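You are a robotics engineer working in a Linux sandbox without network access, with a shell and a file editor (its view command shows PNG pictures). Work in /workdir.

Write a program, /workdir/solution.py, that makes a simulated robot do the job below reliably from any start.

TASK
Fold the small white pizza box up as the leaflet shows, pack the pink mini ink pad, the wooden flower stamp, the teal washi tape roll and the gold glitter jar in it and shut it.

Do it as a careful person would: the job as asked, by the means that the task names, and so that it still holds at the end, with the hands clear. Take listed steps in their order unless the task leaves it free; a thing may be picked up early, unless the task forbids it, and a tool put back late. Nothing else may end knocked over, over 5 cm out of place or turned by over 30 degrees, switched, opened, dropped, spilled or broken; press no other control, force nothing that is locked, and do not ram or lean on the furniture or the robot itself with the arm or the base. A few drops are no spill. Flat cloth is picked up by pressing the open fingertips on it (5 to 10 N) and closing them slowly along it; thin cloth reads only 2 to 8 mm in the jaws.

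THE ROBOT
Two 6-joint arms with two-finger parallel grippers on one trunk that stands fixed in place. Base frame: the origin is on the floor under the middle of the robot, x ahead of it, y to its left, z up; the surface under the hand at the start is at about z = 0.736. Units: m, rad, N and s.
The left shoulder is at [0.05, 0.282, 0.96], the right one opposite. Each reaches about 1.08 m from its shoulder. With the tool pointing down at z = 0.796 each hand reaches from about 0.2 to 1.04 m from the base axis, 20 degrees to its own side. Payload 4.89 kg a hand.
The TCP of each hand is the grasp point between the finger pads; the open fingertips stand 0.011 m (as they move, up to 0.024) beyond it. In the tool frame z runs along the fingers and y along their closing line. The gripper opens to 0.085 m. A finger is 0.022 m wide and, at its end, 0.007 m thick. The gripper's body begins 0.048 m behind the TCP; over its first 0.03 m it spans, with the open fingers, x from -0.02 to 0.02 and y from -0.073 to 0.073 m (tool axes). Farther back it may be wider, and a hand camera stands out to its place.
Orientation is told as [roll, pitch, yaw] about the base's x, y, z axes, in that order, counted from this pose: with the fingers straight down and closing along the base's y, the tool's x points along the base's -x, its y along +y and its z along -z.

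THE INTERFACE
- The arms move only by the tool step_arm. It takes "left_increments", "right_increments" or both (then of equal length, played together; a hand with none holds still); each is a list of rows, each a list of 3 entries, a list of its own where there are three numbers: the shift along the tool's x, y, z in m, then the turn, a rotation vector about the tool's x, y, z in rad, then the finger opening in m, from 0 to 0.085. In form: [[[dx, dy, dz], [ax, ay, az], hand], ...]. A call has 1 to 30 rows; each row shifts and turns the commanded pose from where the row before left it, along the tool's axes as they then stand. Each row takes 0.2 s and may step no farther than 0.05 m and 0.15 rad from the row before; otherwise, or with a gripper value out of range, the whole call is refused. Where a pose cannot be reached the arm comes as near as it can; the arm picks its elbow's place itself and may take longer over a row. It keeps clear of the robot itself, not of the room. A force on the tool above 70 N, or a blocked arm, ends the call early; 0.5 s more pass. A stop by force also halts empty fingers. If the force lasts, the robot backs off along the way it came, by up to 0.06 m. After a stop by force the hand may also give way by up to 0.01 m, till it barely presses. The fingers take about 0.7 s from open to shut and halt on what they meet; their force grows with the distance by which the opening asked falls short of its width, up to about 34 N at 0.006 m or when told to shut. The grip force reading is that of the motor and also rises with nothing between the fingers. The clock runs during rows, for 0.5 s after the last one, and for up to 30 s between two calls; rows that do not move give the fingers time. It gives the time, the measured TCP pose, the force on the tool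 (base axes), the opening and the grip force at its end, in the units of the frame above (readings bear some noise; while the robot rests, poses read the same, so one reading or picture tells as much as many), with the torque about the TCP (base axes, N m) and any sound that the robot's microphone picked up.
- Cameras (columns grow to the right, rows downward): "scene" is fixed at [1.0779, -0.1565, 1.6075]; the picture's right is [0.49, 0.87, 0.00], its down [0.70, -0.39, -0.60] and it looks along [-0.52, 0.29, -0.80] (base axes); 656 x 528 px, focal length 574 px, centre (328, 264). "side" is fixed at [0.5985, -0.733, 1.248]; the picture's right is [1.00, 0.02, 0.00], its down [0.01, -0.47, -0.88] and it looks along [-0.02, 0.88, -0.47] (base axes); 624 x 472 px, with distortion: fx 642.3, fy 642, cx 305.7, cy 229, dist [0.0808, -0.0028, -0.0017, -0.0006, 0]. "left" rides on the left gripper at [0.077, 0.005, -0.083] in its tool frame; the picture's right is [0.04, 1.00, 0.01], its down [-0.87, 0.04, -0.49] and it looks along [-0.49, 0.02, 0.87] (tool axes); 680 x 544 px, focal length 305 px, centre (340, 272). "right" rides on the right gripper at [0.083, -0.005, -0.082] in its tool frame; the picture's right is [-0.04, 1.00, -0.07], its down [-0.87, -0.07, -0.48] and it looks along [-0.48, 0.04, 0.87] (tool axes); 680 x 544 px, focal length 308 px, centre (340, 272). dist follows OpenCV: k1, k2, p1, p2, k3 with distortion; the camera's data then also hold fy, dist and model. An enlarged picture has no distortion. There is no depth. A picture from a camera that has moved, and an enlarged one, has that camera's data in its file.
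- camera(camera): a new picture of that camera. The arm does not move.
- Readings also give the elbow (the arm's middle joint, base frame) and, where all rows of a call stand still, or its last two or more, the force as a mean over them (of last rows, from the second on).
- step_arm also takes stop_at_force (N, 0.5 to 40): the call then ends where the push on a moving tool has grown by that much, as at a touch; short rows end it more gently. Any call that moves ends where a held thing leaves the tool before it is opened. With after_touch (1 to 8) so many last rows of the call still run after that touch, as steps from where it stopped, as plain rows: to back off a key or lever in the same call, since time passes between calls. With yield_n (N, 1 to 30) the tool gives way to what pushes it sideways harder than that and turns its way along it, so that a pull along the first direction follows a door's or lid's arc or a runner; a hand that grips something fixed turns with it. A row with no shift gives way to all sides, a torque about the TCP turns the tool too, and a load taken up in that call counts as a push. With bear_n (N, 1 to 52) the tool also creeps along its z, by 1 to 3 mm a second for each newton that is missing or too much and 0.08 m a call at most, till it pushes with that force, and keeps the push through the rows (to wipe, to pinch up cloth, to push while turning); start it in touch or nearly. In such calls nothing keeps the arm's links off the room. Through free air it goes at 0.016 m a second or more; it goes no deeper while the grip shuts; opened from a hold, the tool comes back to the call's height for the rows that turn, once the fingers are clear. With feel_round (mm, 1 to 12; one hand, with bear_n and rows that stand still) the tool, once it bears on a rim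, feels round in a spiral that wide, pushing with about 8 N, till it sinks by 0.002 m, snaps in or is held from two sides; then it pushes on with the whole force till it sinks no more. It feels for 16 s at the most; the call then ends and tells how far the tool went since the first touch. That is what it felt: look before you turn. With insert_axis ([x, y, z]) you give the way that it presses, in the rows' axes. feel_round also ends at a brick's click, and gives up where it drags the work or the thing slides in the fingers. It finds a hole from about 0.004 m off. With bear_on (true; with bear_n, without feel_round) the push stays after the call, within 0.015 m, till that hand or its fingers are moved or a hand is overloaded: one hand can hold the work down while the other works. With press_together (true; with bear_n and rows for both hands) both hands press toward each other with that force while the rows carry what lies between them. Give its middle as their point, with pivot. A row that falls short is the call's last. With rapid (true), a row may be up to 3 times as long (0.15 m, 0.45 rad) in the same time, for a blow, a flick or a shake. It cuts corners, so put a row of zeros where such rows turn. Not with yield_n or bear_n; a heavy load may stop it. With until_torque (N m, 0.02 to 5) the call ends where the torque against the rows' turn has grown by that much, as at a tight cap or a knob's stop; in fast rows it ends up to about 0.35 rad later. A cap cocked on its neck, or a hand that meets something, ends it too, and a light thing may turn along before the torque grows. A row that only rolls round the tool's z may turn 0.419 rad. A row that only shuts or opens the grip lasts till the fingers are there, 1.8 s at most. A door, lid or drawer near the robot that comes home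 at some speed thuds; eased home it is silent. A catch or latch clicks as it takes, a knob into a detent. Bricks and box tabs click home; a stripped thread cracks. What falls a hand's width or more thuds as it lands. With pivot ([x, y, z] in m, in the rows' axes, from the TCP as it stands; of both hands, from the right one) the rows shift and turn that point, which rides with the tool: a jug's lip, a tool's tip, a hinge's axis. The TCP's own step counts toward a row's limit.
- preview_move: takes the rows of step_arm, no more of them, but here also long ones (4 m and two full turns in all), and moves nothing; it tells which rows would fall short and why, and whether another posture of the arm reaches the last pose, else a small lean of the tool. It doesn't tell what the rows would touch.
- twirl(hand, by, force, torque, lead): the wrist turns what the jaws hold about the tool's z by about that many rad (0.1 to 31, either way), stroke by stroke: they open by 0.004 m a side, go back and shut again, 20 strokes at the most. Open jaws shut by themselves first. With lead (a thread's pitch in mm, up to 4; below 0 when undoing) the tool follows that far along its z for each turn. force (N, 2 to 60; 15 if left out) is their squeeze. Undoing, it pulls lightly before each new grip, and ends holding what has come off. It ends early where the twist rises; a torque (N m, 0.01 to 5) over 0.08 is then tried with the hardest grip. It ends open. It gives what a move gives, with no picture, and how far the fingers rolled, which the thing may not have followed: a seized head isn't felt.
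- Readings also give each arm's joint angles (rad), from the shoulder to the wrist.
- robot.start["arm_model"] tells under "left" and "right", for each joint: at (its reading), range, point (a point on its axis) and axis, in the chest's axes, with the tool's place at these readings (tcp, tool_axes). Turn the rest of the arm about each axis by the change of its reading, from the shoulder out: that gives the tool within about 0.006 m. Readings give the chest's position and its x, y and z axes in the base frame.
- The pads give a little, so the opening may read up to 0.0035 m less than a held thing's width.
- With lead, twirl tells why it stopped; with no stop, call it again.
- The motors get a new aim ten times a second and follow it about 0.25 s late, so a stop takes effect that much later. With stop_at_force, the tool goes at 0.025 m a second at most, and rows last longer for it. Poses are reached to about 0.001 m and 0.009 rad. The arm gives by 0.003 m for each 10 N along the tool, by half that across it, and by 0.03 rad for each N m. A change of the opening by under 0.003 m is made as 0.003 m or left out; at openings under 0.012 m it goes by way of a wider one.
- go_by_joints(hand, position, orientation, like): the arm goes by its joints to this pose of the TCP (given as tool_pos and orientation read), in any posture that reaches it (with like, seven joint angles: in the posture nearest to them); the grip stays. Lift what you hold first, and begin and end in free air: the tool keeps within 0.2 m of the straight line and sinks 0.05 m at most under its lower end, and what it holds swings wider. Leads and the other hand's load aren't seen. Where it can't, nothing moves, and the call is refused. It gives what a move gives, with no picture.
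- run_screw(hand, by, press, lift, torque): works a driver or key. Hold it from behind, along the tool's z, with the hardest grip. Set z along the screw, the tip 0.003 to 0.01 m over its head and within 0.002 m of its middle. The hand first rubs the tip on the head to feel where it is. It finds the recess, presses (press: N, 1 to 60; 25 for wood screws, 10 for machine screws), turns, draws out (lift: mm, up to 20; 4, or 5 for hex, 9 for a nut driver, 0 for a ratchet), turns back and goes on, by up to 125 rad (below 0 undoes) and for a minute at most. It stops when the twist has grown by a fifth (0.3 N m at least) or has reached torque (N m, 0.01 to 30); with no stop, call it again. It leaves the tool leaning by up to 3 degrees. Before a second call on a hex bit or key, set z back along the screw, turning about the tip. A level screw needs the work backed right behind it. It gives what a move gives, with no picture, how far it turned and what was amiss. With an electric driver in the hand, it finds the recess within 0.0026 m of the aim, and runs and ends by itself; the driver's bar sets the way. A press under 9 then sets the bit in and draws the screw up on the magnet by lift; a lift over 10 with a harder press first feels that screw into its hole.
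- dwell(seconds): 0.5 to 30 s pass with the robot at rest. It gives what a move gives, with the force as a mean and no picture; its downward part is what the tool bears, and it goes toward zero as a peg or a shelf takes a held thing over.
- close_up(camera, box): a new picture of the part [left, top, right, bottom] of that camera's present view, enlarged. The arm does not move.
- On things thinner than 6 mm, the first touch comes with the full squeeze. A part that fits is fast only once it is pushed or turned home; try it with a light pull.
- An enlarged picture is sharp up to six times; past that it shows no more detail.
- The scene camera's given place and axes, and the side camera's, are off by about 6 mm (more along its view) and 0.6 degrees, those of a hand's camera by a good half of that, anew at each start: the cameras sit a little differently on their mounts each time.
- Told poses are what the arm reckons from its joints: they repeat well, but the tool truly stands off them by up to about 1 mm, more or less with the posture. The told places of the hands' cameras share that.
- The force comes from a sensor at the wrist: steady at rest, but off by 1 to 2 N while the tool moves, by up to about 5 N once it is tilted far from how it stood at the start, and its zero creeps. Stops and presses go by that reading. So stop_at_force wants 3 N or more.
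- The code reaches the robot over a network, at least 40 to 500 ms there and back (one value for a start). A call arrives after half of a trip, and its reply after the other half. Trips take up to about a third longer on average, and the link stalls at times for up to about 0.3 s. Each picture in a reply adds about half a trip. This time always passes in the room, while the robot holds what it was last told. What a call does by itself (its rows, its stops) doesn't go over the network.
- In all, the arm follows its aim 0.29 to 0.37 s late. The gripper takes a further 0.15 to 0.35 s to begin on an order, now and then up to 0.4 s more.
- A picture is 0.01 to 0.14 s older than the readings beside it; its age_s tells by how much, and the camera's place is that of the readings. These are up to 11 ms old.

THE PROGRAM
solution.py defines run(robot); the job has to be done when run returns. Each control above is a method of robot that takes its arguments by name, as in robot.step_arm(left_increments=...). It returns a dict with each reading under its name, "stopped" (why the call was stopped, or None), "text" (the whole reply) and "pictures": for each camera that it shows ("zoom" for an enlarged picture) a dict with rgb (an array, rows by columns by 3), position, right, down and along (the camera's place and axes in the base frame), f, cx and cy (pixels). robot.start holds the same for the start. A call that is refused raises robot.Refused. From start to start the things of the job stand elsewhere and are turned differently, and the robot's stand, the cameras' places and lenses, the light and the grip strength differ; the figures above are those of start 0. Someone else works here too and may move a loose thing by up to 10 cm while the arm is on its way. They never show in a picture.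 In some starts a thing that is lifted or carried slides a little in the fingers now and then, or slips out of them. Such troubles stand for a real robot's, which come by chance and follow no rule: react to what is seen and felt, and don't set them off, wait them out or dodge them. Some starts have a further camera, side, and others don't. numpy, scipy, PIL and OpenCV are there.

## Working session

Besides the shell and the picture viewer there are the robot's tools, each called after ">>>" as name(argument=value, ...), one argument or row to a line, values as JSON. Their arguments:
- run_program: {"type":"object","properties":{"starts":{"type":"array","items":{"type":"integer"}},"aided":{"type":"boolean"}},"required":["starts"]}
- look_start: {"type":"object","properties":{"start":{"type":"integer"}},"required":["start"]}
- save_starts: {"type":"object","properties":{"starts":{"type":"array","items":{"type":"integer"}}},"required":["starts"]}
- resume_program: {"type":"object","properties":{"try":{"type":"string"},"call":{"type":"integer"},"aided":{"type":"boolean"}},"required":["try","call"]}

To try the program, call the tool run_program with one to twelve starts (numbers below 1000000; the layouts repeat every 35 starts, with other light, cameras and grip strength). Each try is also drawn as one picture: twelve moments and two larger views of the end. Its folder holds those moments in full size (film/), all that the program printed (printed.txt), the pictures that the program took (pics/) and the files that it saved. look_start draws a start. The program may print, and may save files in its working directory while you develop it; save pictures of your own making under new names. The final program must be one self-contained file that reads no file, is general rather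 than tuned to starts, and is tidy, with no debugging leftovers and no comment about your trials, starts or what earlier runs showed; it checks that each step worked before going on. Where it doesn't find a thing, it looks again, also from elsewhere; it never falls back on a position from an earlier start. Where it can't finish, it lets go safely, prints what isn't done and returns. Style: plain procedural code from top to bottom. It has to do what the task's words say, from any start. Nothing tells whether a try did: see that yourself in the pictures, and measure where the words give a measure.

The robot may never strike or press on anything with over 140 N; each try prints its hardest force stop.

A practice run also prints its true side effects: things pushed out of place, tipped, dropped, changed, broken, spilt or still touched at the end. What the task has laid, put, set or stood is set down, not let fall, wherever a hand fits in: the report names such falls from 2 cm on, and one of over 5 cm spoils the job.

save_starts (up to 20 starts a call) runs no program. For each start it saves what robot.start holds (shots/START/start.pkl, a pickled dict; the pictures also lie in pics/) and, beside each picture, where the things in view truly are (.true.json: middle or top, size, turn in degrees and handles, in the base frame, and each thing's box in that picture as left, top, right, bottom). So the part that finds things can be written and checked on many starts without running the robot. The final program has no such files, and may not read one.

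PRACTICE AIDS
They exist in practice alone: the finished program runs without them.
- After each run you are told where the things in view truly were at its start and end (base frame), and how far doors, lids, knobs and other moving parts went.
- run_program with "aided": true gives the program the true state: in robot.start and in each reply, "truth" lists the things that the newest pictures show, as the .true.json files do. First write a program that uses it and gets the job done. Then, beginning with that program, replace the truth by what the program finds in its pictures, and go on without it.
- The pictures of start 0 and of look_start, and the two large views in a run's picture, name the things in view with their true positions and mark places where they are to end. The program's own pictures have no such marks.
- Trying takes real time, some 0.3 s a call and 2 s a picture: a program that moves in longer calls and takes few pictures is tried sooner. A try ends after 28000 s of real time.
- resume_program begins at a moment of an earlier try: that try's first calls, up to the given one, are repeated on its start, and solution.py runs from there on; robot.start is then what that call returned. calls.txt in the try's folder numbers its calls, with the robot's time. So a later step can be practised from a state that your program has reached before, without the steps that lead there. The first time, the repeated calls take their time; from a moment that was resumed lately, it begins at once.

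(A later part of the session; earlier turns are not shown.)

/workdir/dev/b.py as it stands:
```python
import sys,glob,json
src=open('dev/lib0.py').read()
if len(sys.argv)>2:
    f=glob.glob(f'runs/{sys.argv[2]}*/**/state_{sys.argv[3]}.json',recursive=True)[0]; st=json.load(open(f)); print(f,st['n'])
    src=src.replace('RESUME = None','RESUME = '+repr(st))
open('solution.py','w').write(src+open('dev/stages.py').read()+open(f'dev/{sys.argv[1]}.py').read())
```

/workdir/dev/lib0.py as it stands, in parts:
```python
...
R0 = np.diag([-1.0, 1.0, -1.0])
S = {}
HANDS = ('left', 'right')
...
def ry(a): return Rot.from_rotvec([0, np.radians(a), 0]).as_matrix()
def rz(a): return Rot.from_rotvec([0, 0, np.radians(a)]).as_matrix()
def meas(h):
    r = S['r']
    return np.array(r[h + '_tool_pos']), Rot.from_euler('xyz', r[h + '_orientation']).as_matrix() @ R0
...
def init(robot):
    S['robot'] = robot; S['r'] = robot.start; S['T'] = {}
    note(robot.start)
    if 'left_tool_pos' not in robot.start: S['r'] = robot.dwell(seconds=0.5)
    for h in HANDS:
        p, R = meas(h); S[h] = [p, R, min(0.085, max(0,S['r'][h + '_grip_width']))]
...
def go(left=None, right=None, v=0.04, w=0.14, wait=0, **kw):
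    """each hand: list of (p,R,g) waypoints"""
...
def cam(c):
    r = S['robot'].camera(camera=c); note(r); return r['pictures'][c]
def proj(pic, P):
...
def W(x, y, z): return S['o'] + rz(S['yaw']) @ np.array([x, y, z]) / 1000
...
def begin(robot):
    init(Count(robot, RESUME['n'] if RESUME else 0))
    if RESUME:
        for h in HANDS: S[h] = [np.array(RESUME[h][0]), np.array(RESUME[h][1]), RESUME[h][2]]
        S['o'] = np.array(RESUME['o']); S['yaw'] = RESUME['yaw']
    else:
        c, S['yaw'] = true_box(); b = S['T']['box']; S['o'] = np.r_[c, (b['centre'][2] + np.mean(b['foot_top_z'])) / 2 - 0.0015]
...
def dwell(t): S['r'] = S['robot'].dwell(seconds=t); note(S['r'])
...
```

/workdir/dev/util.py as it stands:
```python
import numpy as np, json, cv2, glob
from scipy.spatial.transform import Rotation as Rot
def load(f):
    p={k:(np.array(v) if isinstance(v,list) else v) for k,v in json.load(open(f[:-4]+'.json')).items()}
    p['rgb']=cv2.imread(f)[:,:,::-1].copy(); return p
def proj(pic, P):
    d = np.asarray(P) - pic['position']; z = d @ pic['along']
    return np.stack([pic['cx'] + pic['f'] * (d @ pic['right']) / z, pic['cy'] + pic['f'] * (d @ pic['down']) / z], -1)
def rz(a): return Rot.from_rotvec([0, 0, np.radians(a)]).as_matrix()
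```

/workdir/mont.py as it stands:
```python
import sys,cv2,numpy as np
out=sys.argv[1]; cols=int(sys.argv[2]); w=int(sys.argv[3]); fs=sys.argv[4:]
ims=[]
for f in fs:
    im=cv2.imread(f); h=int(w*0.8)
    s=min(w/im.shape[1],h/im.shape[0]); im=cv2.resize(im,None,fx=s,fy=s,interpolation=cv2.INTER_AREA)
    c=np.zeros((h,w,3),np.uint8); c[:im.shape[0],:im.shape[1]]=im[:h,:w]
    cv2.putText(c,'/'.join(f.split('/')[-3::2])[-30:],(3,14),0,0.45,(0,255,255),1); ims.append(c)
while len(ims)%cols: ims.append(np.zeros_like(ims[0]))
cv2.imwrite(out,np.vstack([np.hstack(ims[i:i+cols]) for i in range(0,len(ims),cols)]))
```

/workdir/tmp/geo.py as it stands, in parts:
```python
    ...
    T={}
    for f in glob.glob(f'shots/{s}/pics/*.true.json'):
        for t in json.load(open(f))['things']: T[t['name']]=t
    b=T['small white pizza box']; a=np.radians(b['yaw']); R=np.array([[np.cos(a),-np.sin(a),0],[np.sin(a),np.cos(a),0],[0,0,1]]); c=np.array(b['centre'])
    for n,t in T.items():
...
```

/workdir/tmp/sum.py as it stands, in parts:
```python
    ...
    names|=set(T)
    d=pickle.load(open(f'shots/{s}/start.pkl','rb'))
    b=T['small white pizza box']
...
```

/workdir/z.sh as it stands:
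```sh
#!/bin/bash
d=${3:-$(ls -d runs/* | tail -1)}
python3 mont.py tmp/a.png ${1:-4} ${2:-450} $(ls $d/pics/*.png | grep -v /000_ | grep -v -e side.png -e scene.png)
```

```bash
cd /workdir && ./z.sh 3 500
```

```text
(no output)
```

View /workdir/tmp/a.png

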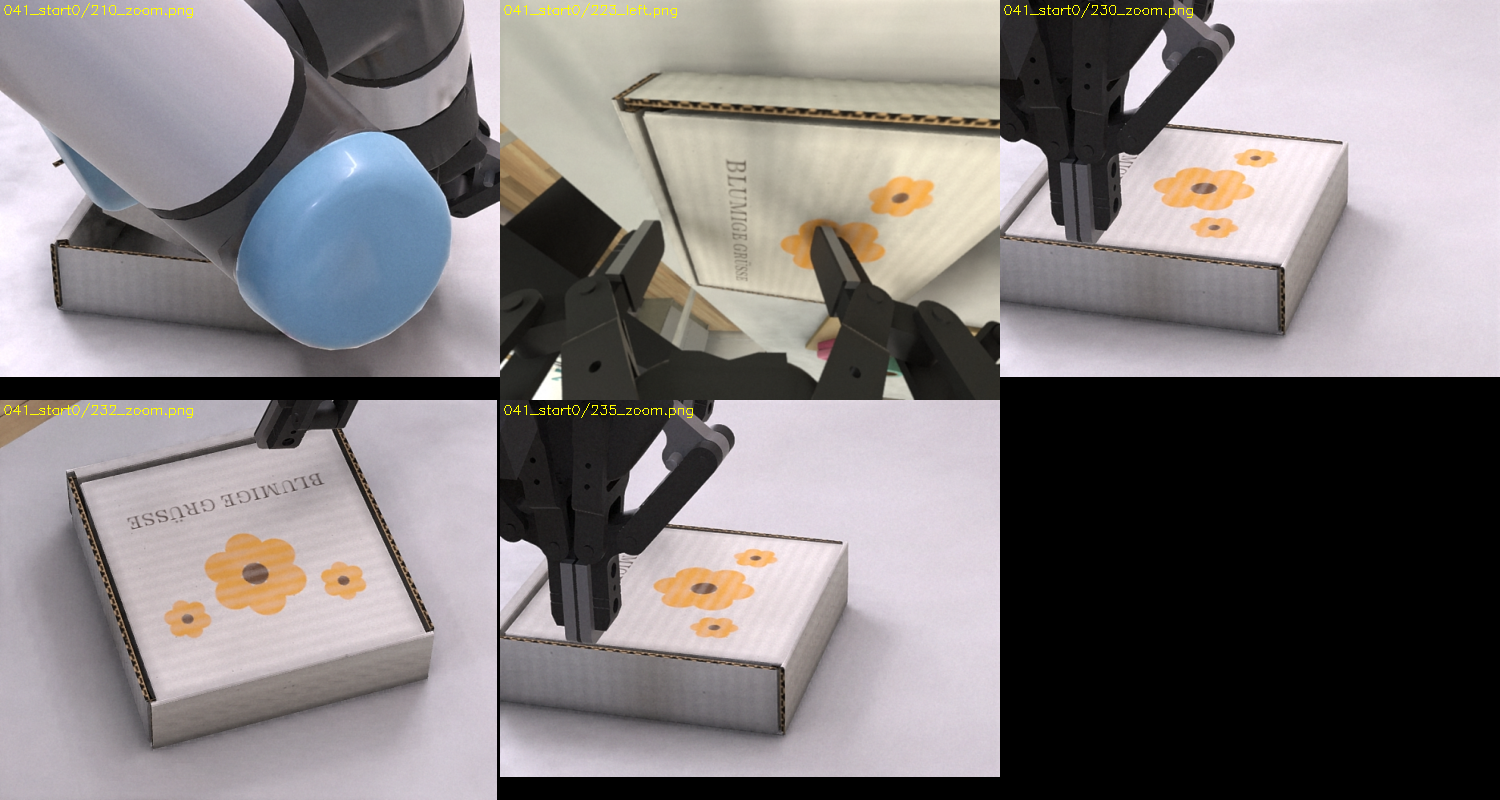

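```bash
cd /workdir
cat > tmp/ortho.py <<'E'
import sys,pickle,json,glob; sys.path.insert(0,'dev')
from util import *
def pr(pic,P):
    d=P-np.array(pic['position']); z=np.maximum(d@np.array(pic['along']),1e-3); x=d@np.array(pic['right'])/z; y=d@np.array(pic['down'])/z
    if 'dist' in pic:
        k1,k2,p1,p2,k3=pic['dist']; r=np.minimum(x*x+y*y,2); f=1+k1*r+k2*r*r+k3*r**3; x,y=x*f+2*p1*x*y+p2*(r+2*x*x),y*f+p1*(r+2*y*y)+2*p2*x*y
    return np.stack([pic['cx']+pic['f']*x,pic['cy']+pic.get('fy',pic['f'])*y],-1)
ims=[]
for s in map(int,sys.argv[1:]):
    d=pickle.load(open(f'shots/{s}/start.pkl','rb'))
    z=[t for f in glob.glob(f'shots/{s}/pics/*.true.json') for t in json.load(open(f))['things'] if t['name']=='small white pizza box'][0]['centre'][2]
    X,Y=np.meshgrid(np.arange(1.3,0.1,-.004),np.arange(.8,-.5,-.004),indexing='ij'); P=np.stack([X,Y,X*0+z],-1)
    for c in ('scene','side','left'):
        p=d['pictures'][c]; uv=pr(p,P).astype(np.float32)
        im=cv2.remap(np.ascontiguousarray(p['rgb'][:,:,::-1]),uv[...,0],uv[...,1],1)
        for x in (.3,.5,.7,.9,1.1): cv2.putText(im,str(x),(0,int((1.3-x)/.004)),0,.35,(0,255,255))
        cv2.putText(im,str(s),(150,12),0,.5,(0,0,255)); ims.append(im)
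    print(s,{c:(p['rgb'].shape[:2],round(p['f']),p.get('model')) for c,p in d['pictures'].items()},d['left_tool_pos'],d['right_tool_pos'])
cv2.imwrite('tmp/a.png',np.vstack([np.hstack(ims[i:i+6]) for i in range(0,len(ims),6)]))
E
python3 tmp/ortho.py 1 3 8 13 18 22 27 31
```

```text
1 {'scene': ((528, 656), 725, None), 'right': ((544, 680), 287, None), 'left': ((544, 680), 274, None), 'side': ((472, 624), 630, 'radial')} [0.6129, 0.1031, 0.9985] [0.5613, -0.355, 1.0428]
3 {'scene': ((528, 656), 556, None), 'right': ((544, 680), 284, None), 'left': ((544, 680), 297, None), 'side': ((472, 624), 636, 'radial')} [0.6246, 0.1914, 1.0188] [0.508, -0.3304, 1.0268]
8 {'scene': ((528, 656), 564, None), 'right': ((544, 680), 325, None), 'left': ((544, 680), 284, None), 'side': ((472, 624), 581, 'radial')} [0.5534, 0.4866, 1.0818] [0.5591, -0.0374, 1.0716]
13 {'scene': ((528, 656), 565, None), 'right': ((544, 680), 302, None), 'left': ((544, 680), 272, None), 'side': ((472, 624), 640, 'radial')} [0.5285, 0.187, 1.0525] [0.6068, -0.2865, 1.0721]
18 {'scene': ((528, 656), 547, None), 'right': ((544, 680), 322, None), 'left': ((544, 680), 326, None), 'side': ((472, 624), 524, 'radial')} [0.5024, 0.4323, 1.0786] [0.5598, -0.032, 1.0834]
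22 {'scene': ((528, 656), 725, None), 'right': ((544, 680), 311, None), 'left': ((544, 680), 308, None), 'side': ((472, 624), 655, 'radial')} [0.5913, 0.1919, 1.0329] [0.625, -0.3224, 0.9847]
27 {'scene': ((528, 656), 725, None), 'right': ((544, 680), 300, None), 'left': ((544, 680), 317, None), 'side': ((472, 624), 484, 'radial')} [0.6976, 0.2517, 1.0182] [0.617, -0.2437, 1.0816]
31 {'scene': ((528, 656), 571, None), 'right': ((544, 680), 296, None), 'left': ((544, 680), 276, None), 'side': ((472, 624), 662, 'radial')} [0.6482, 0.2994, 1.091] [0.5134, -0.2246, 1.0476]
```

View /workdir/tmp/a.png

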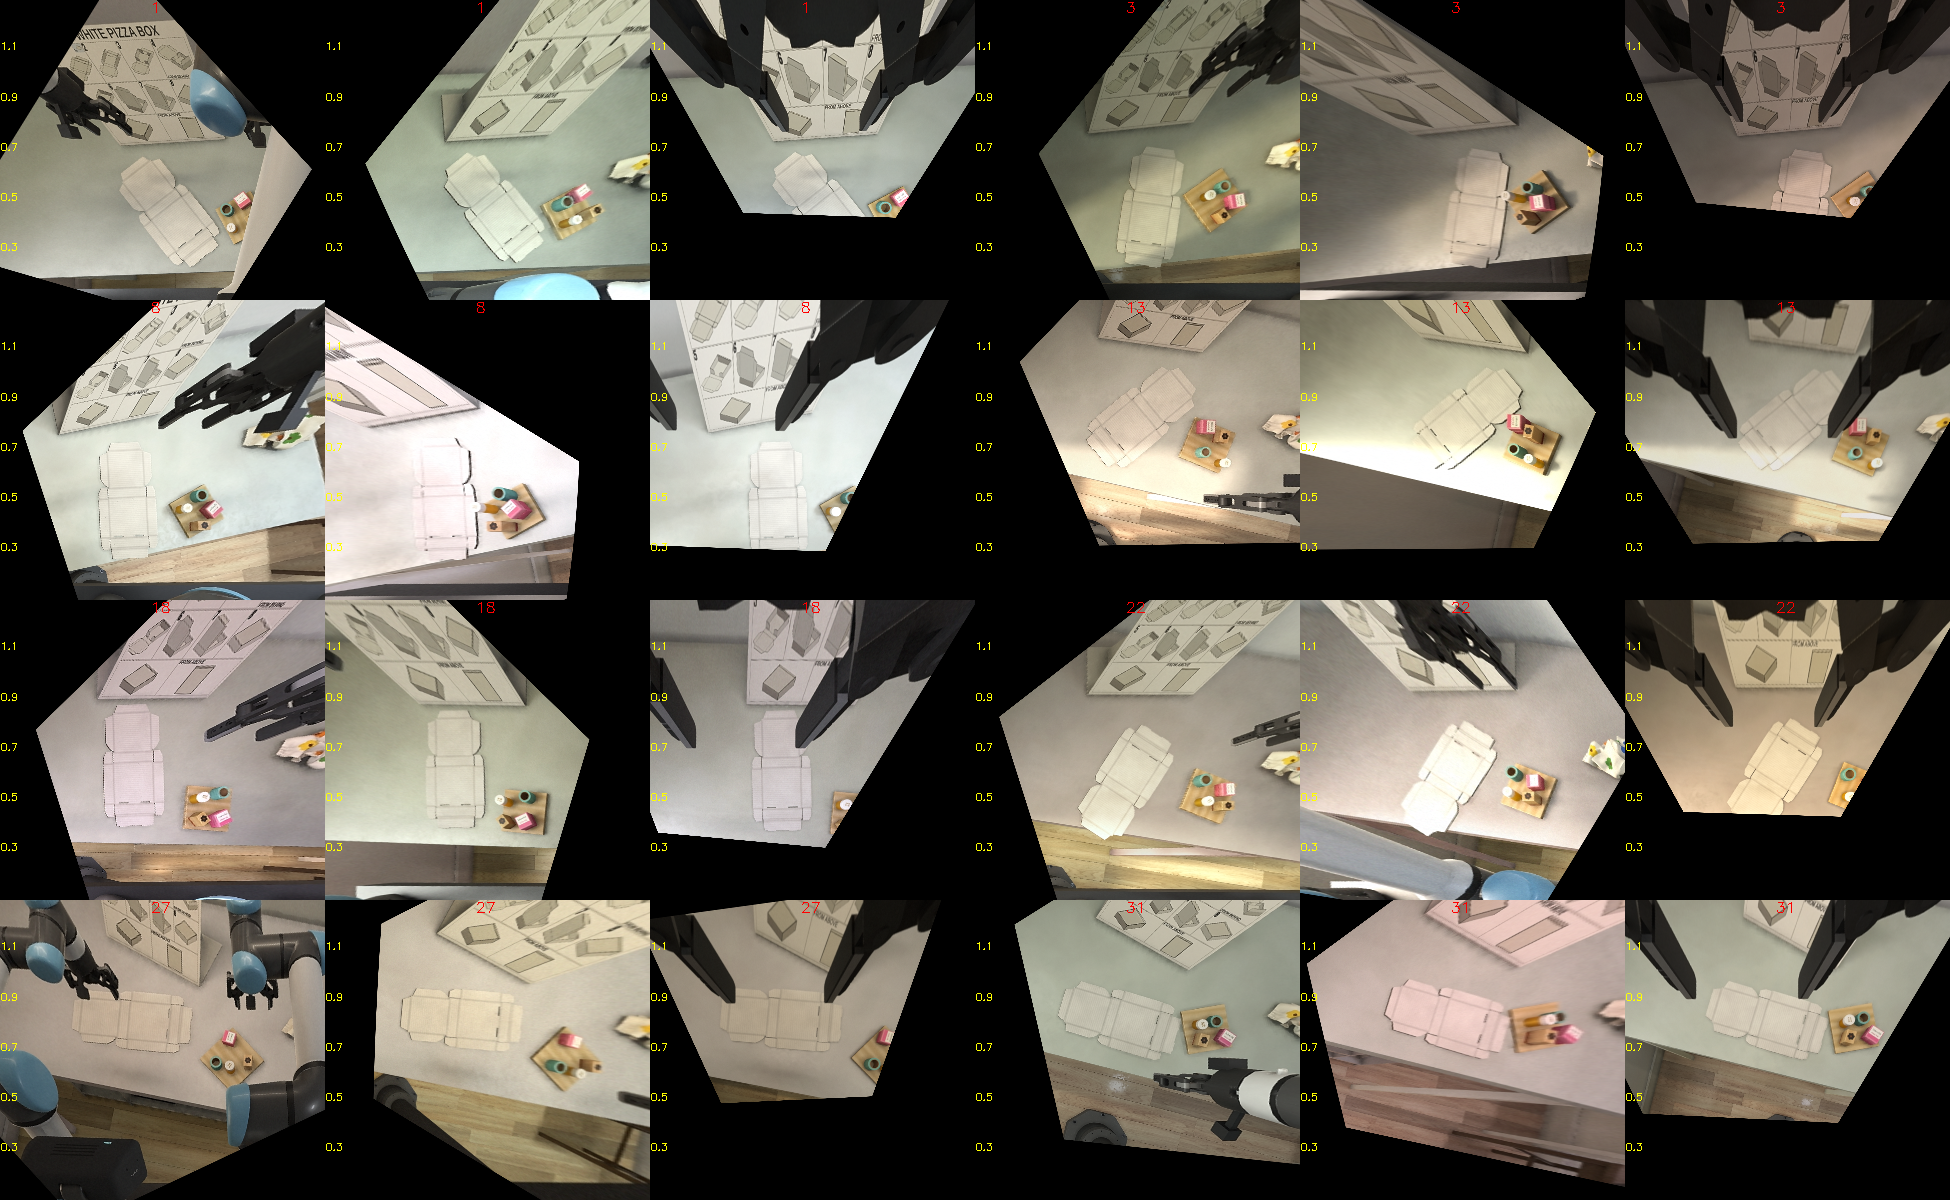

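```bash
cd /workdir
cat > dev/e22.py <<'E'
import pickle
def clipr(h,p,R):
    b=np.array([.06,.42 if h=='left' else -.42,.96]); w=p-R[:,2]*.242-b; dz=w[2]; r=np.linalg.norm(w[:2]); m=np.hypot(np.sqrt(.8**2-dz**2)+.09,.133)
    return p-np.r_[w[:2],0]*max(0,1-m/r)
def run(robot):
    begin(robot); out=[]
    def view(pl,pr,al,ar,lean,cams=HANDS):
        t={h:(clipr(h,np.array(p),rz(a)@ry(-lean)@R0),rz(a)@ry(-lean)@R0,.085) for h,p,a in (('left',pl,al),('right',pr,ar))}
        go(**t); e0=[((meas(h)[0]-S[h][0])*1000).round(1) for h in HANDS]; dwell(.5)
        print(*e0,*[((meas(h)[0]-S[h][0])*1000).round(1) for h in HANDS],*[round(Rot.from_matrix(meas(h)[1].T@S[h][1]).magnitude(),4) for h in HANDS],file=open('err.txt','a'))
        for h in cams: out.append(dict(cam(h),hand=h,tool=meas(h)))
    view((.52,.25,1.08),(.52,-.25,1.08),0,0,-30)
    view((.60,.25,1.08),(.60,-.25,1.08),0,0,0)
    view((.78,.25,1.08),(.78,-.25,1.08),0,0,15)
    c=W(0,30,0)
    view(c+(0,.1,.3),c+(0,-.2,.3),-45,45,10,())
    view(c+(0,.085,.17),c+(0,-.085,.17),-90,90,20)
    it=np.mean([t['centre'] for n,t in S['T'].items() if n.split()[0] in ('pink','wooden','teal','gold')],0)
    view(c+(0,.25,.25),it+(0.07,0.04,.14),0,0,-15)
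    view(c+(0,.25,.25),it+(0.0,0.02,.14),0,90,-10,['right'])
    pickle.dump(dict(pics=out,T=S['T'],o=S['o'],yaw=S['yaw']),open('survey.pkl','wb'))
E
python3 dev/b.py e22
```

```text
(no output)
```

>>> run_program(
  starts=[3,8,22,27,31,13],
  aided=true,
)

```text
start 3: the program ran to its end; ended at 27 s after 25 calls; force stops 0; side effects: none; picture: runs/042_start3/film.png
truly, at the start (base frame, m): small white pizza box middle [0.398, 0.11, 0.742], turned -98.0 degrees; pink mini ink pad middle [0.478, -0.207, 0.76], turned -171.0 degrees; small white pizza box inside top [0.4, 0.11, 0.743], turned -98.0 degrees; wooden flower stamp middle [0.422, -0.152, 0.761], turned -141.0 degrees; teal washi tape roll middle [0.536, -0.162, 0.758], turned 83.0 degrees; gold glitter jar middle [0.5, -0.101, 0.761], turned 170.0 degrees; small white pizza box left lid wing middle [0.609, 0.167, 0.742], turned to 0.0 degrees (shut 90.0, open 0.0); small white pizza box left back ear middle [0.512, 0.19, 0.742], turned to 0.0 degrees (shut 90.0, open 0.0); small white pizza box lid middle [0.593, 0.081, 0.742], turned to 0.0 degrees (shut 90.0, open 0.0); small white pizza box lid flap middle [0.684, 0.068, 0.742], turned to 0.0 degrees (shut 90.0, open 0.0); pizza box leaflet middle [0.876, 0.154, 0.873], turned -84.0 degrees; small white pizza box back wall middle [0.499, 0.095, 0.742], turned to -0.0 degrees (shut 90.0, open 0.0); small goods board middle [0.491, -0.152, 0.744], turned 126.0 degrees; small white pizza box right lid wing middle [0.583, -0.005, 0.742], turned to 0.0 degrees (shut 90.0, open 0.0); small white pizza box left side middle [0.413, 0.206, 0.742], turned to 0.0 degrees (shut 90.0, open 0.0); flowered tea towel middle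 [0.671, -0.497, 0.761], its own corners [[0.637, -0.351, 0.741], [0.721, -0.469, 0.742], [0.624, -0.584, 0.741], [0.69, -0.493, 0.804]], 22% lying open
truly, at the end (base frame, m): small white pizza box middle [0.398, 0.11, 0.742], turned -98.0 degrees; pink mini ink pad middle [0.478, -0.207, 0.76], turned -171.0 degrees; small white pizza box inside top [0.4, 0.11, 0.743], turned -98.0 degrees; wooden flower stamp middle [0.422, -0.152, 0.761], turned -141.0 degrees; teal washi tape roll middle [0.536, -0.162, 0.758], turned 83.0 degrees; gold glitter jar middle [0.5, -0.101, 0.761], turned 170.0 degrees; small goods board middle [0.491, -0.152, 0.744], turned 126.0 degrees; small white pizza box right back ear middle [0.484, 0.001, 0.742], turned to 0.0 degrees (shut 90.0, open 0.0); small white pizza box right lid wing middle [0.583, -0.005, 0.742], turned to 0.0 degrees (shut 90.0, open 0.0); small white pizza box right side middle [0.384, 0.015, 0.742], turned to 0.0 degrees (shut 90.0, open 0.0); small white pizza box back wall middle [0.499, 0.095, 0.742], turned to -0.0 degrees (shut 90.0, open 0.0); small white pizza box lid middle [0.593, 0.081, 0.742], turned to 0.0 degrees (shut 90.0, open 0.0); small white pizza box left side middle [0.413, 0.206, 0.742], turned to 0.0 degrees (shut 90.0, open 0.0); small white pizza box right front ear middle [0.283, 0.031, 0.742], turned to 0.0 degrees (shut 90.0, open 0.0); small white pizza box left front ear middle [0.311, 0.22, 0.742], turned to 0.0 degrees (shut 90.0, open 0.0); small white pizza box left back ear middle [0.512, 0.19, 0.742], turned to 0.0 degrees (shut 90.0, open 0.0)
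truly, parts that move: small white pizza box left lid wing turns from 90 (shut) to 0 (open) degrees: 0 at the start, 0 to 0 on the way, 0 at the end; small white pizza box left back ear turns from 90 (shut) to 0 (open) degrees: 0 at the start, 0 to 0 on the way, 0 at the end; small white pizza box lid turns from 90 (shut) to 0 (open) degrees: 0 at the start, 0 to 0 on the way, 0 at the end; small white pizza box lid flap turns from 90 (shut) to 0 (open) degrees: 0 at the start, 0 to 0 on the way, 0 at the end; small white pizza box back wall turns from 90 (shut) to 0 (open) degrees: -0 at the start, -0 to -0 on the way, -0 at the end; small white pizza box right lid wing turns from 90 (shut) to 0 (open) degrees: 0 at the start, 0 to 0 on the way, 0 at the end; small white pizza box left side turns from 90 (shut) to 0 (open) degrees: 0 at the start, 0 to 0 on the way, 0 at the end; small white pizza box left front ear turns from 90 (shut) to 0 (open) degrees: 0 at the start, 0 to 0 on the way, 0 at the end

start 8: the program ran to its end; ended at 26 s after 25 calls; force stops 0; side effects: none; picture: runs/042_start8/film.png
truly, at the start (base frame, m): small white pizza box middle [0.429, 0.288, 0.744], turned -88.0 degrees; pink mini ink pad middle [0.453, -0.024, 0.762], turned -47.0 degrees; small white pizza box inside top [0.431, 0.288, 0.746], turned -88.0 degrees; wooden flower stamp middle [0.39, 0.023, 0.764], turned -88.0 degrees; teal washi tape roll middle [0.509, 0.022, 0.76], turned 164.0 degrees; gold glitter jar middle [0.458, 0.087, 0.764], turned 89.0 degrees; small goods board middle [0.451, 0.015, 0.747], turned 120.0 degrees; small white pizza box left back ear middle [0.525, 0.387, 0.744], turned to 0.0 degrees (shut 90.0, open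 0.0); small white pizza box left lid wing middle [0.625, 0.382, 0.744], turned to 0.0 degrees (shut 90.0, open 0.0); small white pizza box left side middle [0.425, 0.384, 0.744], turned to 0.0 degrees (shut 90.0, open 0.0); small white pizza box back wall middle [0.53, 0.292, 0.744], turned to -0.0 degrees (shut 90.0, open 0.0); small white pizza box lid middle [0.626, 0.296, 0.744], turned to 0.0 degrees (shut 90.0, open 0.0); small white pizza box right back ear middle [0.533, 0.196, 0.744], turned to 0.0 degrees (shut 90.0, open 0.0); small white pizza box right lid wing middle [0.632, 0.209, 0.744], turned to 0.0 degrees (shut 90.0, open 0.0); small white pizza box right side middle [0.433, 0.191, 0.744], turned to 0.0 degrees (shut 90.0, open 0.0); small white pizza box lid flap middle [0.717, 0.3, 0.744], turned to 0.0 degrees (shut 90.0, open 0.0)
truly, at the end (base frame, m): small white pizza box middle [0.429, 0.288, 0.744], turned -88.0 degrees; pink mini ink pad middle [0.453, -0.024, 0.762], turned -47.0 degrees; small white pizza box inside top [0.431, 0.288, 0.746], turned -88.0 degrees; wooden flower stamp middle [0.39, 0.023, 0.764], turned -88.0 degrees; teal washi tape roll middle [0.509, 0.022, 0.76], turned 164.0 degrees; gold glitter jar middle [0.458, 0.087, 0.764], turned 89.0 degrees; small goods board middle [0.451, 0.015, 0.747], turned 120.0 degrees; small white pizza box right side middle [0.433, 0.191, 0.744], turned to 0.0 degrees (shut 90.0, open 0.0); small white pizza box right back ear middle [0.533, 0.196, 0.744], turned to 0.0 degrees (shut 90.0, open 0.0); small white pizza box right front ear middle [0.331, 0.188, 0.744], turned to 0.0 degrees (shut 90.0, open 0.0); small white pizza box right lid wing middle [0.632, 0.209, 0.744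], turned to 0.0 degrees (shut 90.0, open 0.0); small white pizza box left side middle [0.425, 0.384, 0.744], turned to 0.0 degrees (shut 90.0, open 0.0); small white pizza box left back ear middle [0.525, 0.387, 0.744], turned to 0.0 degrees (shut 90.0, open 0.0); small white pizza box back wall middle [0.53, 0.292, 0.744], turned to -0.0 degrees (shut 90.0, open 0.0); small white pizza box front wall middle [0.328, 0.283, 0.744], turned to -0.0 degrees (shut 90.0, open 0.0); small white pizza box wall top middle [0.305, 0.282, 0.744], turned to -0.0 degrees (shut 90.0, open 0.0)
truly, parts that move: small white pizza box left back ear turns from 90 (shut) to 0 (open) degrees: 0 at the start, 0 to 0 on the way, 0 at the end; small white pizza box left lid wing turns from 90 (shut) to 0 (open) degrees: 0 at the start, 0 to 0 on the way, 0 at the end; small white pizza box left side turns from 90 (shut) to 0 (open) degrees: 0 at the start, 0 to 0 on the way, 0 at the end; small white pizza box back wall turns from 90 (shut) to 0 (open) degrees: -0 at the start, -0 to -0 on the way, -0 at the end; small white pizza box lid turns from 90 (shut) to 0 (open) degrees: 0 at the start, 0 to 0 on the way, 0 at the end; small white pizza box right back ear turns from 90 (shut) to 0 (open) degrees: 0 at the start, 0 to 0 on the way, 0 at the end; small white pizza box right lid wing turns from 90 (shut) to 0 (open) degrees: 0 at the start, 0 to 0 on the way, 0 at the end; small white pizza box right side turns from 90 (shut) to 0 (open) degrees: 0 at the start, 0 to 0 on the way, 0 at the end

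start 22: the program ran to its end; ended at 32 s after 25 calls; force stops 0; side effects: none; picture: runs/042_start22/film.png
truly, at the start (base frame, m): small white pizza box middle [0.645, 0.168, 0.749], turned 57.0 degrees; pink mini ink pad middle [0.557, -0.166, 0.766], turned -176.0 degrees; small white pizza box inside top [0.644, 0.169, 0.75], turned 57.0 degrees; wooden flower stamp middle [0.492, -0.156, 0.769], turned -90.0 degrees; teal washi tape roll middle [0.593, -0.082, 0.765], turned 54.0 degrees; gold glitter jar middle [0.508, -0.08, 0.77], turned 126.0 degrees; flowered tea towel middle [0.653, -0.485, 0.769], its own corners [[0.658, -0.335, 0.748], [0.709, -0.47, 0.75], [0.586, -0.557, 0.749], [0.673, -0.486, 0.811]], 22% lying open; small white pizza box back wall middle [0.56, 0.222, 0.749], turned to -0.0 degrees (shut 90.0, open 0.0); small white pizza box left back ear middle [0.509, 0.141, 0.749], turned to 0.0 degrees (shut 90.0, open 0.0); small white pizza box left side middle [0.593, 0.087, 0.749], turned to 0.0 degrees (shut 90.0, open 0.0); small white pizza box right back ear middle [0.612, 0.303, 0.749], turned to 0.0 degrees (shut 90.0, open 0.0); small white pizza box right side middle [0.697, 0.249, 0.749], turned to 0.0 degrees (shut 90.0, open 0.0); small white pizza box lid middle [0.479, 0.274, 0.749], turned to 0.0 degrees (shut 90.0, open 0.0); small goods board middle [0.536, -0.124, 0.752], turned 159.0 degrees; small white pizza box front wall middle [0.73, 0.113, 0.749], turned to -0.0 degrees (shut 90.0, open 0.0); small white pizza box left lid wing middle [0.43, 0.203, 0.749], turned to 0.0 degrees (shut 90.0, open 0.0)
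truly, at the end (base frame, m): small white pizza box middle [0.645, 0.168, 0.749], turned 57.0 degrees; pink mini ink pad middle [0.557, -0.166, 0.766], turned -176.0 degrees; small white pizza box inside top [0.644, 0.169, 0.75], turned 57.0 degrees; wooden flower stamp middle [0.492, -0.156, 0.769], turned -90.0 degrees; teal washi tape roll middle [0.593, -0.082, 0.765], turned 54.0 degrees; gold glitter jar middle [0.508, -0.08, 0.77], turned 126.0 degrees; small goods board middle [0.536, -0.124, 0.752], turned 159.0 degrees; small white pizza box left front ear middle [0.679, 0.032, 0.749], turned to 0.0 degrees (shut 90.0, open 0.0); small white pizza box left side middle [0.593, 0.087, 0.749], turned to 0.0 degrees (shut 90.0, open 0.0); small white pizza box right lid wing middle [0.524, 0.349, 0.749], turned to 0.0 degrees (shut 90.0, open 0.0); small white pizza box right back ear middle [0.612, 0.303, 0.749], turned to 0.0 degrees (shut 90.0, open 0.0); small white pizza box left back ear middle [0.509, 0.141, 0.749], turned to 0.0 degrees (shut 90.0, open 0.0); small white pizza box right side middle [0.697, 0.249, 0.749], turned to 0.0 degrees (shut 90.0, open 0.0); small white pizza box lid middle [0.479, 0.274, 0.749], turned to 0.0 degrees (shut 90.0, open 0.0); small white pizza box front wall middle [0.73, 0.113, 0.749], turned to -0.0 degrees (shut 90.0, open 0.0); small white pizza box back wall middle [0.56, 0.222, 0.749], turned to -0.0 degrees (shut 90.0, open 0.0)
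truly, parts that move: small white pizza box back wall turns from 90 (shut) to 0 (open) degrees: -0 at the start, -0 to -0 on the way, -0 at the end; small white pizza box left back ear turns from 90 (shut) to 0 (open) degrees: 0 at the start, 0 to 0 on the way, 0 at the end; small white pizza box left side turns from 90 (shut) to 0 (open) degrees: 0 at the start, 0 to 0 on the way, 0 at the end; small white pizza box right back ear turns from 90 (shut) to 0 (open) degrees: 0 at the start, 0 to 0 on the way, 0 at the end; small white pizza box right side turns from 90 (shut) to 0 (open) degrees: 0 at the start, 0 to 0 on the way, 0 at the end; small white pizza box lid turns from 90 (shut) to 0 (open) degrees: 0 at the start, 0 to 0 on the way, 0 at the end; small white pizza box front wall turns from 90 (shut) to 0 (open) degrees: -0 at the start, -0 to -0 on the way, -0 at the end; small white pizza box left lid wing turns from 90 (shut) to 0 (open) degrees: 0 at the start, 0 to 0 on the way, 0 at the end

start 27: the program ran to its end; ended at 30 s after 25 calls; force stops 0; side effects: none; picture: runs/042_start27/film.png
truly, at the start (base frame, m): small white pizza box middle [0.823, 0.204, 0.748], turned -5.0 degrees; pink mini ink pad middle [0.746, -0.119, 0.765], turned 162.0 degrees; small white pizza box inside top [0.823, 0.205, 0.75], turned -5.0 degrees; wooden flower stamp middle [0.651, -0.193, 0.767], turned 176.0 degrees; teal washi tape roll middle [0.648, -0.067, 0.765], turned 26.0 degrees; gold glitter jar middle [0.629, -0.123, 0.769], turned 140.0 degrees; small white pizza box left side middle [0.727, 0.212, 0.748], turned to 0.0 degrees (shut 90.0, open 0.0); small white pizza box left back ear middle [0.737, 0.312,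 0.748], turned to 0.0 degrees (shut 90.0, open 0.0); small white pizza box left front ear middle [0.718, 0.11, 0.748], turned to -0.0 degrees (shut 90.0, open 0.0); small white pizza box back wall middle [0.832, 0.304, 0.748], turned to -0.0 degrees (shut 90.0, open 0.0); small white pizza box left lid wing middle [0.755, 0.41, 0.748], turned to 0.0 degrees (shut 90.0, open 0.0); small white pizza box front wall middle [0.814, 0.103, 0.748], turned to -0.0 degrees (shut 90.0, open 0.0); small white pizza box wall top middle [0.812, 0.08, 0.748], turned to 0.0 degrees (shut 90.0, open 0.0); small white pizza box lid middle [0.841, 0.4, 0.748], turned to 0.0 degrees (shut 90.0, open 0.0); small white pizza box inner wall middle [0.809, 0.057, 0.748], turned to 0.0 degrees (shut 90.0, open 0.0); small white pizza box right side middle [0.919, 0.195, 0.748], turned to 0.0 degrees (shut 90.0, open 0.0)
truly, at the end (base frame, m): small white pizza box middle [0.823, 0.204, 0.748], turned -5.0 degrees; pink mini ink pad middle [0.746, -0.119, 0.765], turned 162.0 degrees; small white pizza box inside top [0.823, 0.205, 0.75], turned -5.0 degrees; wooden flower stamp middle [0.651, -0.193, 0.767], turned 176.0 degrees; teal washi tape roll middle [0.648, -0.067, 0.765], turned 26.0 degrees; gold glitter jar middle [0.629, -0.123, 0.769], turned 140.0 degrees; small goods board middle [0.671, -0.127, 0.751], turned -136.0 degrees; small white pizza box lid flap middle [0.849, 0.491, 0.748], turned to 0.0 degrees (shut 90.0, open 0.0); small white pizza box lid middle [0.841, 0.4, 0.748], turned to 0.0 degrees (shut 90.0, open 0.0); small white pizza box inner wall middle [0.809, 0.057, 0.748], turned to 0.0 degrees (shut 90.0, open 0.0); small white pizza box left lid wing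 middle [0.755, 0.41, 0.748], turned to 0.0 degrees (shut 90.0, open 0.0); small white pizza box left front ear middle [0.718, 0.11, 0.748], turned to -0.0 degrees (shut 90.0, open 0.0); small white pizza box wall top middle [0.812, 0.08, 0.748], turned to 0.0 degrees (shut 90.0, open 0.0); small white pizza box right lid wing middle [0.927, 0.395, 0.748], turned to 0.0 degrees (shut 90.0, open 0.0); small white pizza box front wall middle [0.814, 0.103, 0.748], turned to -0.0 degrees (shut 90.0, open 0.0); small white pizza box back wall middle [0.832, 0.304, 0.748], turned to -0.0 degrees (shut 90.0, open 0.0)
truly, parts that move: small white pizza box left side turns from 90 (shut) to 0 (open) degrees: 0 at the start, 0 to 0 on the way, 0 at the end; small white pizza box left back ear turns from 90 (shut) to 0 (open) degrees: 0 at the start, 0 to 0 on the way, 0 at the end; small white pizza box left front ear turns from 90 (shut) to 0 (open) degrees: -0 at the start, -0 to -0 on the way, -0 at the end; small white pizza box back wall turns from 90 (shut) to 0 (open) degrees: -0 at the start, -0 to -0 on the way, -0 at the end; small white pizza box left lid wing turns from 90 (shut) to 0 (open) degrees: 0 at the start, 0 to 0 on the way, 0 at the end; small white pizza box front wall turns from 90 (shut) to 0 (open) degrees: -0 at the start, -0 to -0 on the way, -0 at the end; small white pizza box wall top turns from 90 (shut) to 0 (open) degrees: 0 at the start, 0 to 0 on the way, 0 at the end; small white pizza box lid turns from 90 (shut) to 0 (open) degrees: 0 at the start, 0 to 0 on the way, 0 at the end

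start 31: the program ran to its end; ended at 27 s after 25 calls; force stops 0; side effects: none; picture: runs/042_start31/film.png
truly, at the start (base frame, m): small white pizza box middle [0.804, 0.173, 0.75], turned -17.0 degrees; pink mini ink pad middle [0.752, -0.158, 0.768], turned -124.0 degrees; small white pizza box inside top [0.804, 0.175, 0.752], turned -17.0 degrees; wooden flower stamp middle [0.742, -0.065, 0.77], turned 165.0 degrees; teal washi tape roll middle [0.815, -0.12, 0.766], turned 39.0 degrees; gold glitter jar middle [0.803, -0.06, 0.77], turned 9.0 degrees; small white pizza box left back ear middle [0.741, 0.297, 0.75], turned to 0.0 degrees (shut 90.0, open 0.0); small white pizza box left side middle [0.712, 0.2, 0.75], turned to 0.0 degrees (shut 90.0, open 0.0); small white pizza box left lid wing middle [0.778, 0.389, 0.75], turned to 0.0 degrees (shut 90.0, open 0.0); small white pizza box back wall middle [0.833, 0.27, 0.75], turned to -0.0 degrees (shut 90.0, open 0.0); small white pizza box left front ear middle [0.683, 0.102, 0.75], turned to -0.0 degrees (shut 90.0, open 0.0); small white pizza box lid middle [0.86, 0.362, 0.75], turned to 0.0 degrees (shut 90.0, open 0.0); small goods board middle [0.786, -0.101, 0.753], turned 100.0 degrees; small white pizza box front wall middle [0.775, 0.076, 0.75], turned to -0.0 degrees (shut 90.0, open 0.0); small white pizza box wall top middle [0.768, 0.054, 0.75], turned to 0.0 degrees (shut 90.0, open 0.0); small white pizza box lid flap middle [0.886, 0.45, 0.75], turned to 0.0 degrees (shut 90.0, open 0.0)
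truly, at the end (base frame, m): small white pizza box middle [0.804, 0.173, 0.75], turned -17.0 degrees; pink mini ink pad middle [0.752, -0.158, 0.768], turned -124.0 degrees; small white pizza box inside top [0.804, 0.175, 0.752], turned -17.0 degrees; wooden flower stamp middle [0.742, -0.065, 0.77], turned 165.0 degrees; teal washi tape roll middle [0.815, -0.12, 0.766], turned 39.0 degrees; gold glitter jar middle [0.803, -0.06, 0.77], turned 9.0 degrees; small goods board middle [0.786, -0.101, 0.753], turned 100.0 degrees; small white pizza box inner wall middle [0.762, 0.032, 0.75], turned to 0.0 degrees (shut 90.0, open 0.0); small white pizza box wall top middle [0.768, 0.054, 0.75], turned to 0.0 degrees (shut 90.0, open 0.0); small white pizza box right front ear middle [0.866, 0.047, 0.75], turned to -0.0 degrees (shut 90.0, open 0.0); small white pizza box front wall middle [0.775, 0.076, 0.75], turned to -0.0 degrees (shut 90.0, open 0.0); small white pizza box left lid wing middle [0.778, 0.389, 0.75], turned to 0.0 degrees (shut 90.0, open 0.0); small white pizza box lid flap middle [0.886, 0.45, 0.75], turned to 0.0 degrees (shut 90.0, open 0.0); small white pizza box left front ear middle [0.683, 0.102, 0.75], turned to -0.0 degrees (shut 90.0, open 0.0); small white pizza box lid middle [0.86, 0.362, 0.75], turned to 0.0 degrees (shut 90.0, open 0.0); small white pizza box right side middle [0.896, 0.145, 0.75], turned to 0.0 degrees (shut 90.0, open 0.0)
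truly, parts that move: small white pizza box left back ear turns from 90 (shut) to 0 (open) degrees: 0 at the start, 0 to 0 on the way, 0 at the end; small white pizza box left side turns from 90 (shut) to 0 (open) degrees: 0 at the start, 0 to 0 on the way, 0 at the end; small white pizza box left lid wing turns from 90 (shut) to 0 (open) degrees: 0 at the start, 0 to 0 on the way, 0 at the end; small white pizza box back wall turns from 90 (shut) to 0 (open) degrees: -0 at the start, -0 to -0 on the way, -0 at the end; small white pizza box left front ear turns from 90 (shut) to 0 (open) degrees: -0 at the start, -0 to -0 on the way, -0 at the end; small white pizza box lid turns from 90 (shut) to 0 (open) degrees: 0 at the start, 0 to 0 on the way, 0 at the end; small white pizza box front wall turns from 90 (shut) to 0 (open) degrees: -0 at the start, -0 to -0 on the way, -0 at the end; small white pizza box wall top turns from 90 (shut) to 0 (open) degrees: 0 at the start, 0 to 0 on the way, 0 at the end

start 13: the program ran to its end; ended at 23 s after 25 calls; force stops 0; side effects: none; picture: runs/042_start13/film.png
truly, at the start (base frame, m): small white pizza box middle [0.782, 0.181, 0.733], turned -140.0 degrees; pink mini ink pad middle [0.776, -0.109, 0.751], turned 178.0 degrees; small white pizza box inside top [0.783, 0.179, 0.734], turned -140.0 degrees; wooden flower stamp middle [0.736, -0.168, 0.752], turned -12.0 degrees; teal washi tape roll middle [0.677, -0.101, 0.749], turned -171.0 degrees; gold glitter jar middle [0.634, -0.171, 0.754], turned 174.0 degrees; small white pizza box right front ear middle [0.642, 0.198, 0.733], turned to 0.0 degrees (shut 90.0, open 0.0); small white pizza box right side middle [0.707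, 0.119, 0.733], turned to 0.0 degrees (shut 90.0, open 0.0); small white pizza box inner wall middle [0.688, 0.294, 0.733], turned to 0.0 degrees (shut 90.0, open 0.0); small white pizza box wall top middle [0.702, 0.276, 0.733], turned to 0.0 degrees (shut 90.0, open 0.0); small white pizza box front wall middle [0.717, 0.259, 0.733], turned to -0.0 degrees (shut 90.0, open 0.0); small goods board middle [0.708, -0.132, 0.735], turned -113.0 degrees; flowered tea towel middle [0.761, -0.5, 0.752], its own corners [[0.777, -0.351, 0.732], [0.818, -0.49, 0.734], [0.688, -0.567, 0.732], [0.78, -0.503, 0.795]], 22% lying open; small white pizza box right back ear middle [0.772, 0.042, 0.733], turned to 0.0 degrees (shut 90.0, open 0.0); small white pizza box left front ear middle [0.79, 0.321, 0.733], turned to 0.0 degrees (shut 90.0, open 0.0)
truly, at the end (base frame, m): small white pizza box middle [0.782, 0.181, 0.733], turned -140.0 degrees; pink mini ink pad middle [0.776, -0.109, 0.751], turned 178.0 degrees; small white pizza box inside top [0.783, 0.179, 0.734], turned -140.0 degrees; wooden flower stamp middle [0.736, -0.168, 0.752], turned -12.0 degrees; teal washi tape roll middle [0.677, -0.101, 0.749], turned -171.0 degrees; gold glitter jar middle [0.634, -0.171, 0.754], turned 174.0 degrees; small goods board middle [0.708, -0.132, 0.735], turned -113.0 degrees; small white pizza box right lid wing middle [0.842, -0.028, 0.733], turned to 0.0 degrees (shut 90.0, open 0.0); small white pizza box right back ear middle [0.772, 0.042, 0.733], turned to 0.0 degrees (shut 90.0, open 0.0); small white pizza box left front ear middle [0.79, 0.321, 0.733], turned to 0.0 degrees (shut 90.0, open 0.0); small white pizza box right side middle [0.707, 0.119, 0.733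], turned to 0.0 degrees (shut 90.0, open 0.0); small white pizza box lid middle [0.907, 0.029, 0.733], turned to 0.0 degrees (shut 90.0, open 0.0); small white pizza box inner wall middle [0.688, 0.294, 0.733], turned to 0.0 degrees (shut 90.0, open 0.0); small white pizza box wall top middle [0.702, 0.276, 0.733], turned to 0.0 degrees (shut 90.0, open 0.0); small white pizza box front wall middle [0.717, 0.259, 0.733], turned to -0.0 degrees (shut 90.0, open 0.0); small white pizza box left side middle [0.856, 0.242, 0.733], turned to 0.0 degrees (shut 90.0, open 0.0)
truly, parts that move: small white pizza box right front ear turns from 90 (shut) to 0 (open) degrees: 0 at the start, 0 to 0 on the way, 0 at the end; small white pizza box right side turns from 90 (shut) to 0 (open) degrees: 0 at the start, 0 to 0 on the way, 0 at the end; small white pizza box inner wall turns from 90 (shut) to 0 (open) degrees: 0 at the start, 0 to 0 on the way, 0 at the end; small white pizza box wall top turns from 90 (shut) to 0 (open) degrees: 0 at the start, 0 to 0 on the way, 0 at the end; small white pizza box front wall turns from 90 (shut) to 0 (open) degrees: -0 at the start, -0 to -0 on the way, -0 at the end; small white pizza box right back ear turns from 90 (shut) to 0 (open) degrees: 0 at the start, 0 to 0 on the way, 0 at the end; small white pizza box left front ear turns from 90 (shut) to 0 (open) degrees: 0 at the start, 0 to 0 on the way, 0 at the end; small white pizza box left side turns from 90 (shut) to 0 (open) degrees: 0 at the start, 0 to 0 on the way, 0 at the end
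```

```bash
cd /workdir; find runs/042_start3 -name err.txt -o -name survey.pkl; cat $(find runs/042_start3 runs/042_start31 -name err.txt); python3 - <<'E'
import pickle,glob,cv2,numpy as np
ims=[]
for s in (3,31):
    d=pickle.load(open(glob.glob(f'runs/042_start{s}/**/survey.pkl',recursive=True)[0],'rb'))
    for i in (0,2,4,6,7,9): ims.append(cv2.resize(d['pics'][i]['rgb'][:,:,::-1],(510,408),interpolation=cv2.INTER_AREA))
print(d['pics'][0].keys())
cv2.imwrite('tmp/a.png',np.vstack([np.hstack(ims[i:i+3]) for i in range(0,12,3)]))
E
```

```text
runs/042_start3/err.txt
runs/042_start3/survey.pkl
[ 0.  -0.2  0.2] [-0.8 -0.1  0.5] [ 0.1 -0.2  0.2] [-0.7 -0.2  0.4] 0.002 0.005
[-0.2 -0.2  0.1] [ 0.2 -0.2 -0.2] [-0.3 -0.2  0.1] [ 0.1 -0.2 -0.2] 0.0035 0.0037
[-0.2  0.3 -0.1] [-0.3 -0.1 -0.6] [ 0.   0.1 -0.1] [-0.2  0.2 -0.4] 0.0002 0.0022
[-0.8 -0.1 -0.1] [ 0.1 -0.1  0.3] [-0.1 -0.1 -0.2] [ 0.  -0.   0.1] 0.0018 0.0034
[-0.2 -0.3  0.3] [ 0.  -0.5  0.3] [-0.3 -0.3  0.2] [-0.3 -0.5  0.5] 0.005 0.0037
[-0.3 -0.3  0.3] [-0.1 -0.6  0.3] [-0.3 -0.2  0.3] [-0.1 -0.6  0.4] 0.0026 0.0037
[-0.3 -0.1  0.5] [-0.4 -0.7  0.2] [-0.3 -0.1  0.6] [-0.4 -0.8  0.2] 0.006 0.0029
[ 0.2 -0.6  0.4] [ 0.2  0.2 -0.1] [ 0.  -0.5  0.5] [0.1 0.2 0.1] 0.0031 0.0046
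[0.2 0.  0. ] [ 0.  -0.1 -0.2] [ 0.1 -0.3 -0.2] [ 0.  -0.1 -0.3] 0.0036 0.0054
[-0.1  0.3 -0.1] [ 0.  -0.1  0.2] [-0.4  0.1 -0.4] [ 0.  -0.1 -0.1] 0.003 0.0055
[-0.3 -0.  -0.1] [-0.3  0.6 -0.3] [-0.2 -0.  -0.1] [-0.2  0.5 -0.3] 0.0049 0.0023
[ 0.4 -0.2  0.1] [ 0.2  0.7 -0.6] [ 0.4 -0.2  0.3] [ 0.3  0.2 -0.7] 0.0032 0.0037
[0.1 0.4 0.9] [-0.1 -0.2  0.7] [0.1 0.1 0.4] [-0.3  0.1  0.2] 0.002 0.0039
[-0.3 -0.1 -0.4] [ 0.2 -0.2  0.2] [-0.4 -0.1 -0. ] [ 0.2 -0.1  0.1] 0.0026 0.0048
dict_keys(['position', 'right', 'down', 'along', 'f', 'cx', 'cy', 'age_s', 'rgb', 'hand', 'tool'])
```

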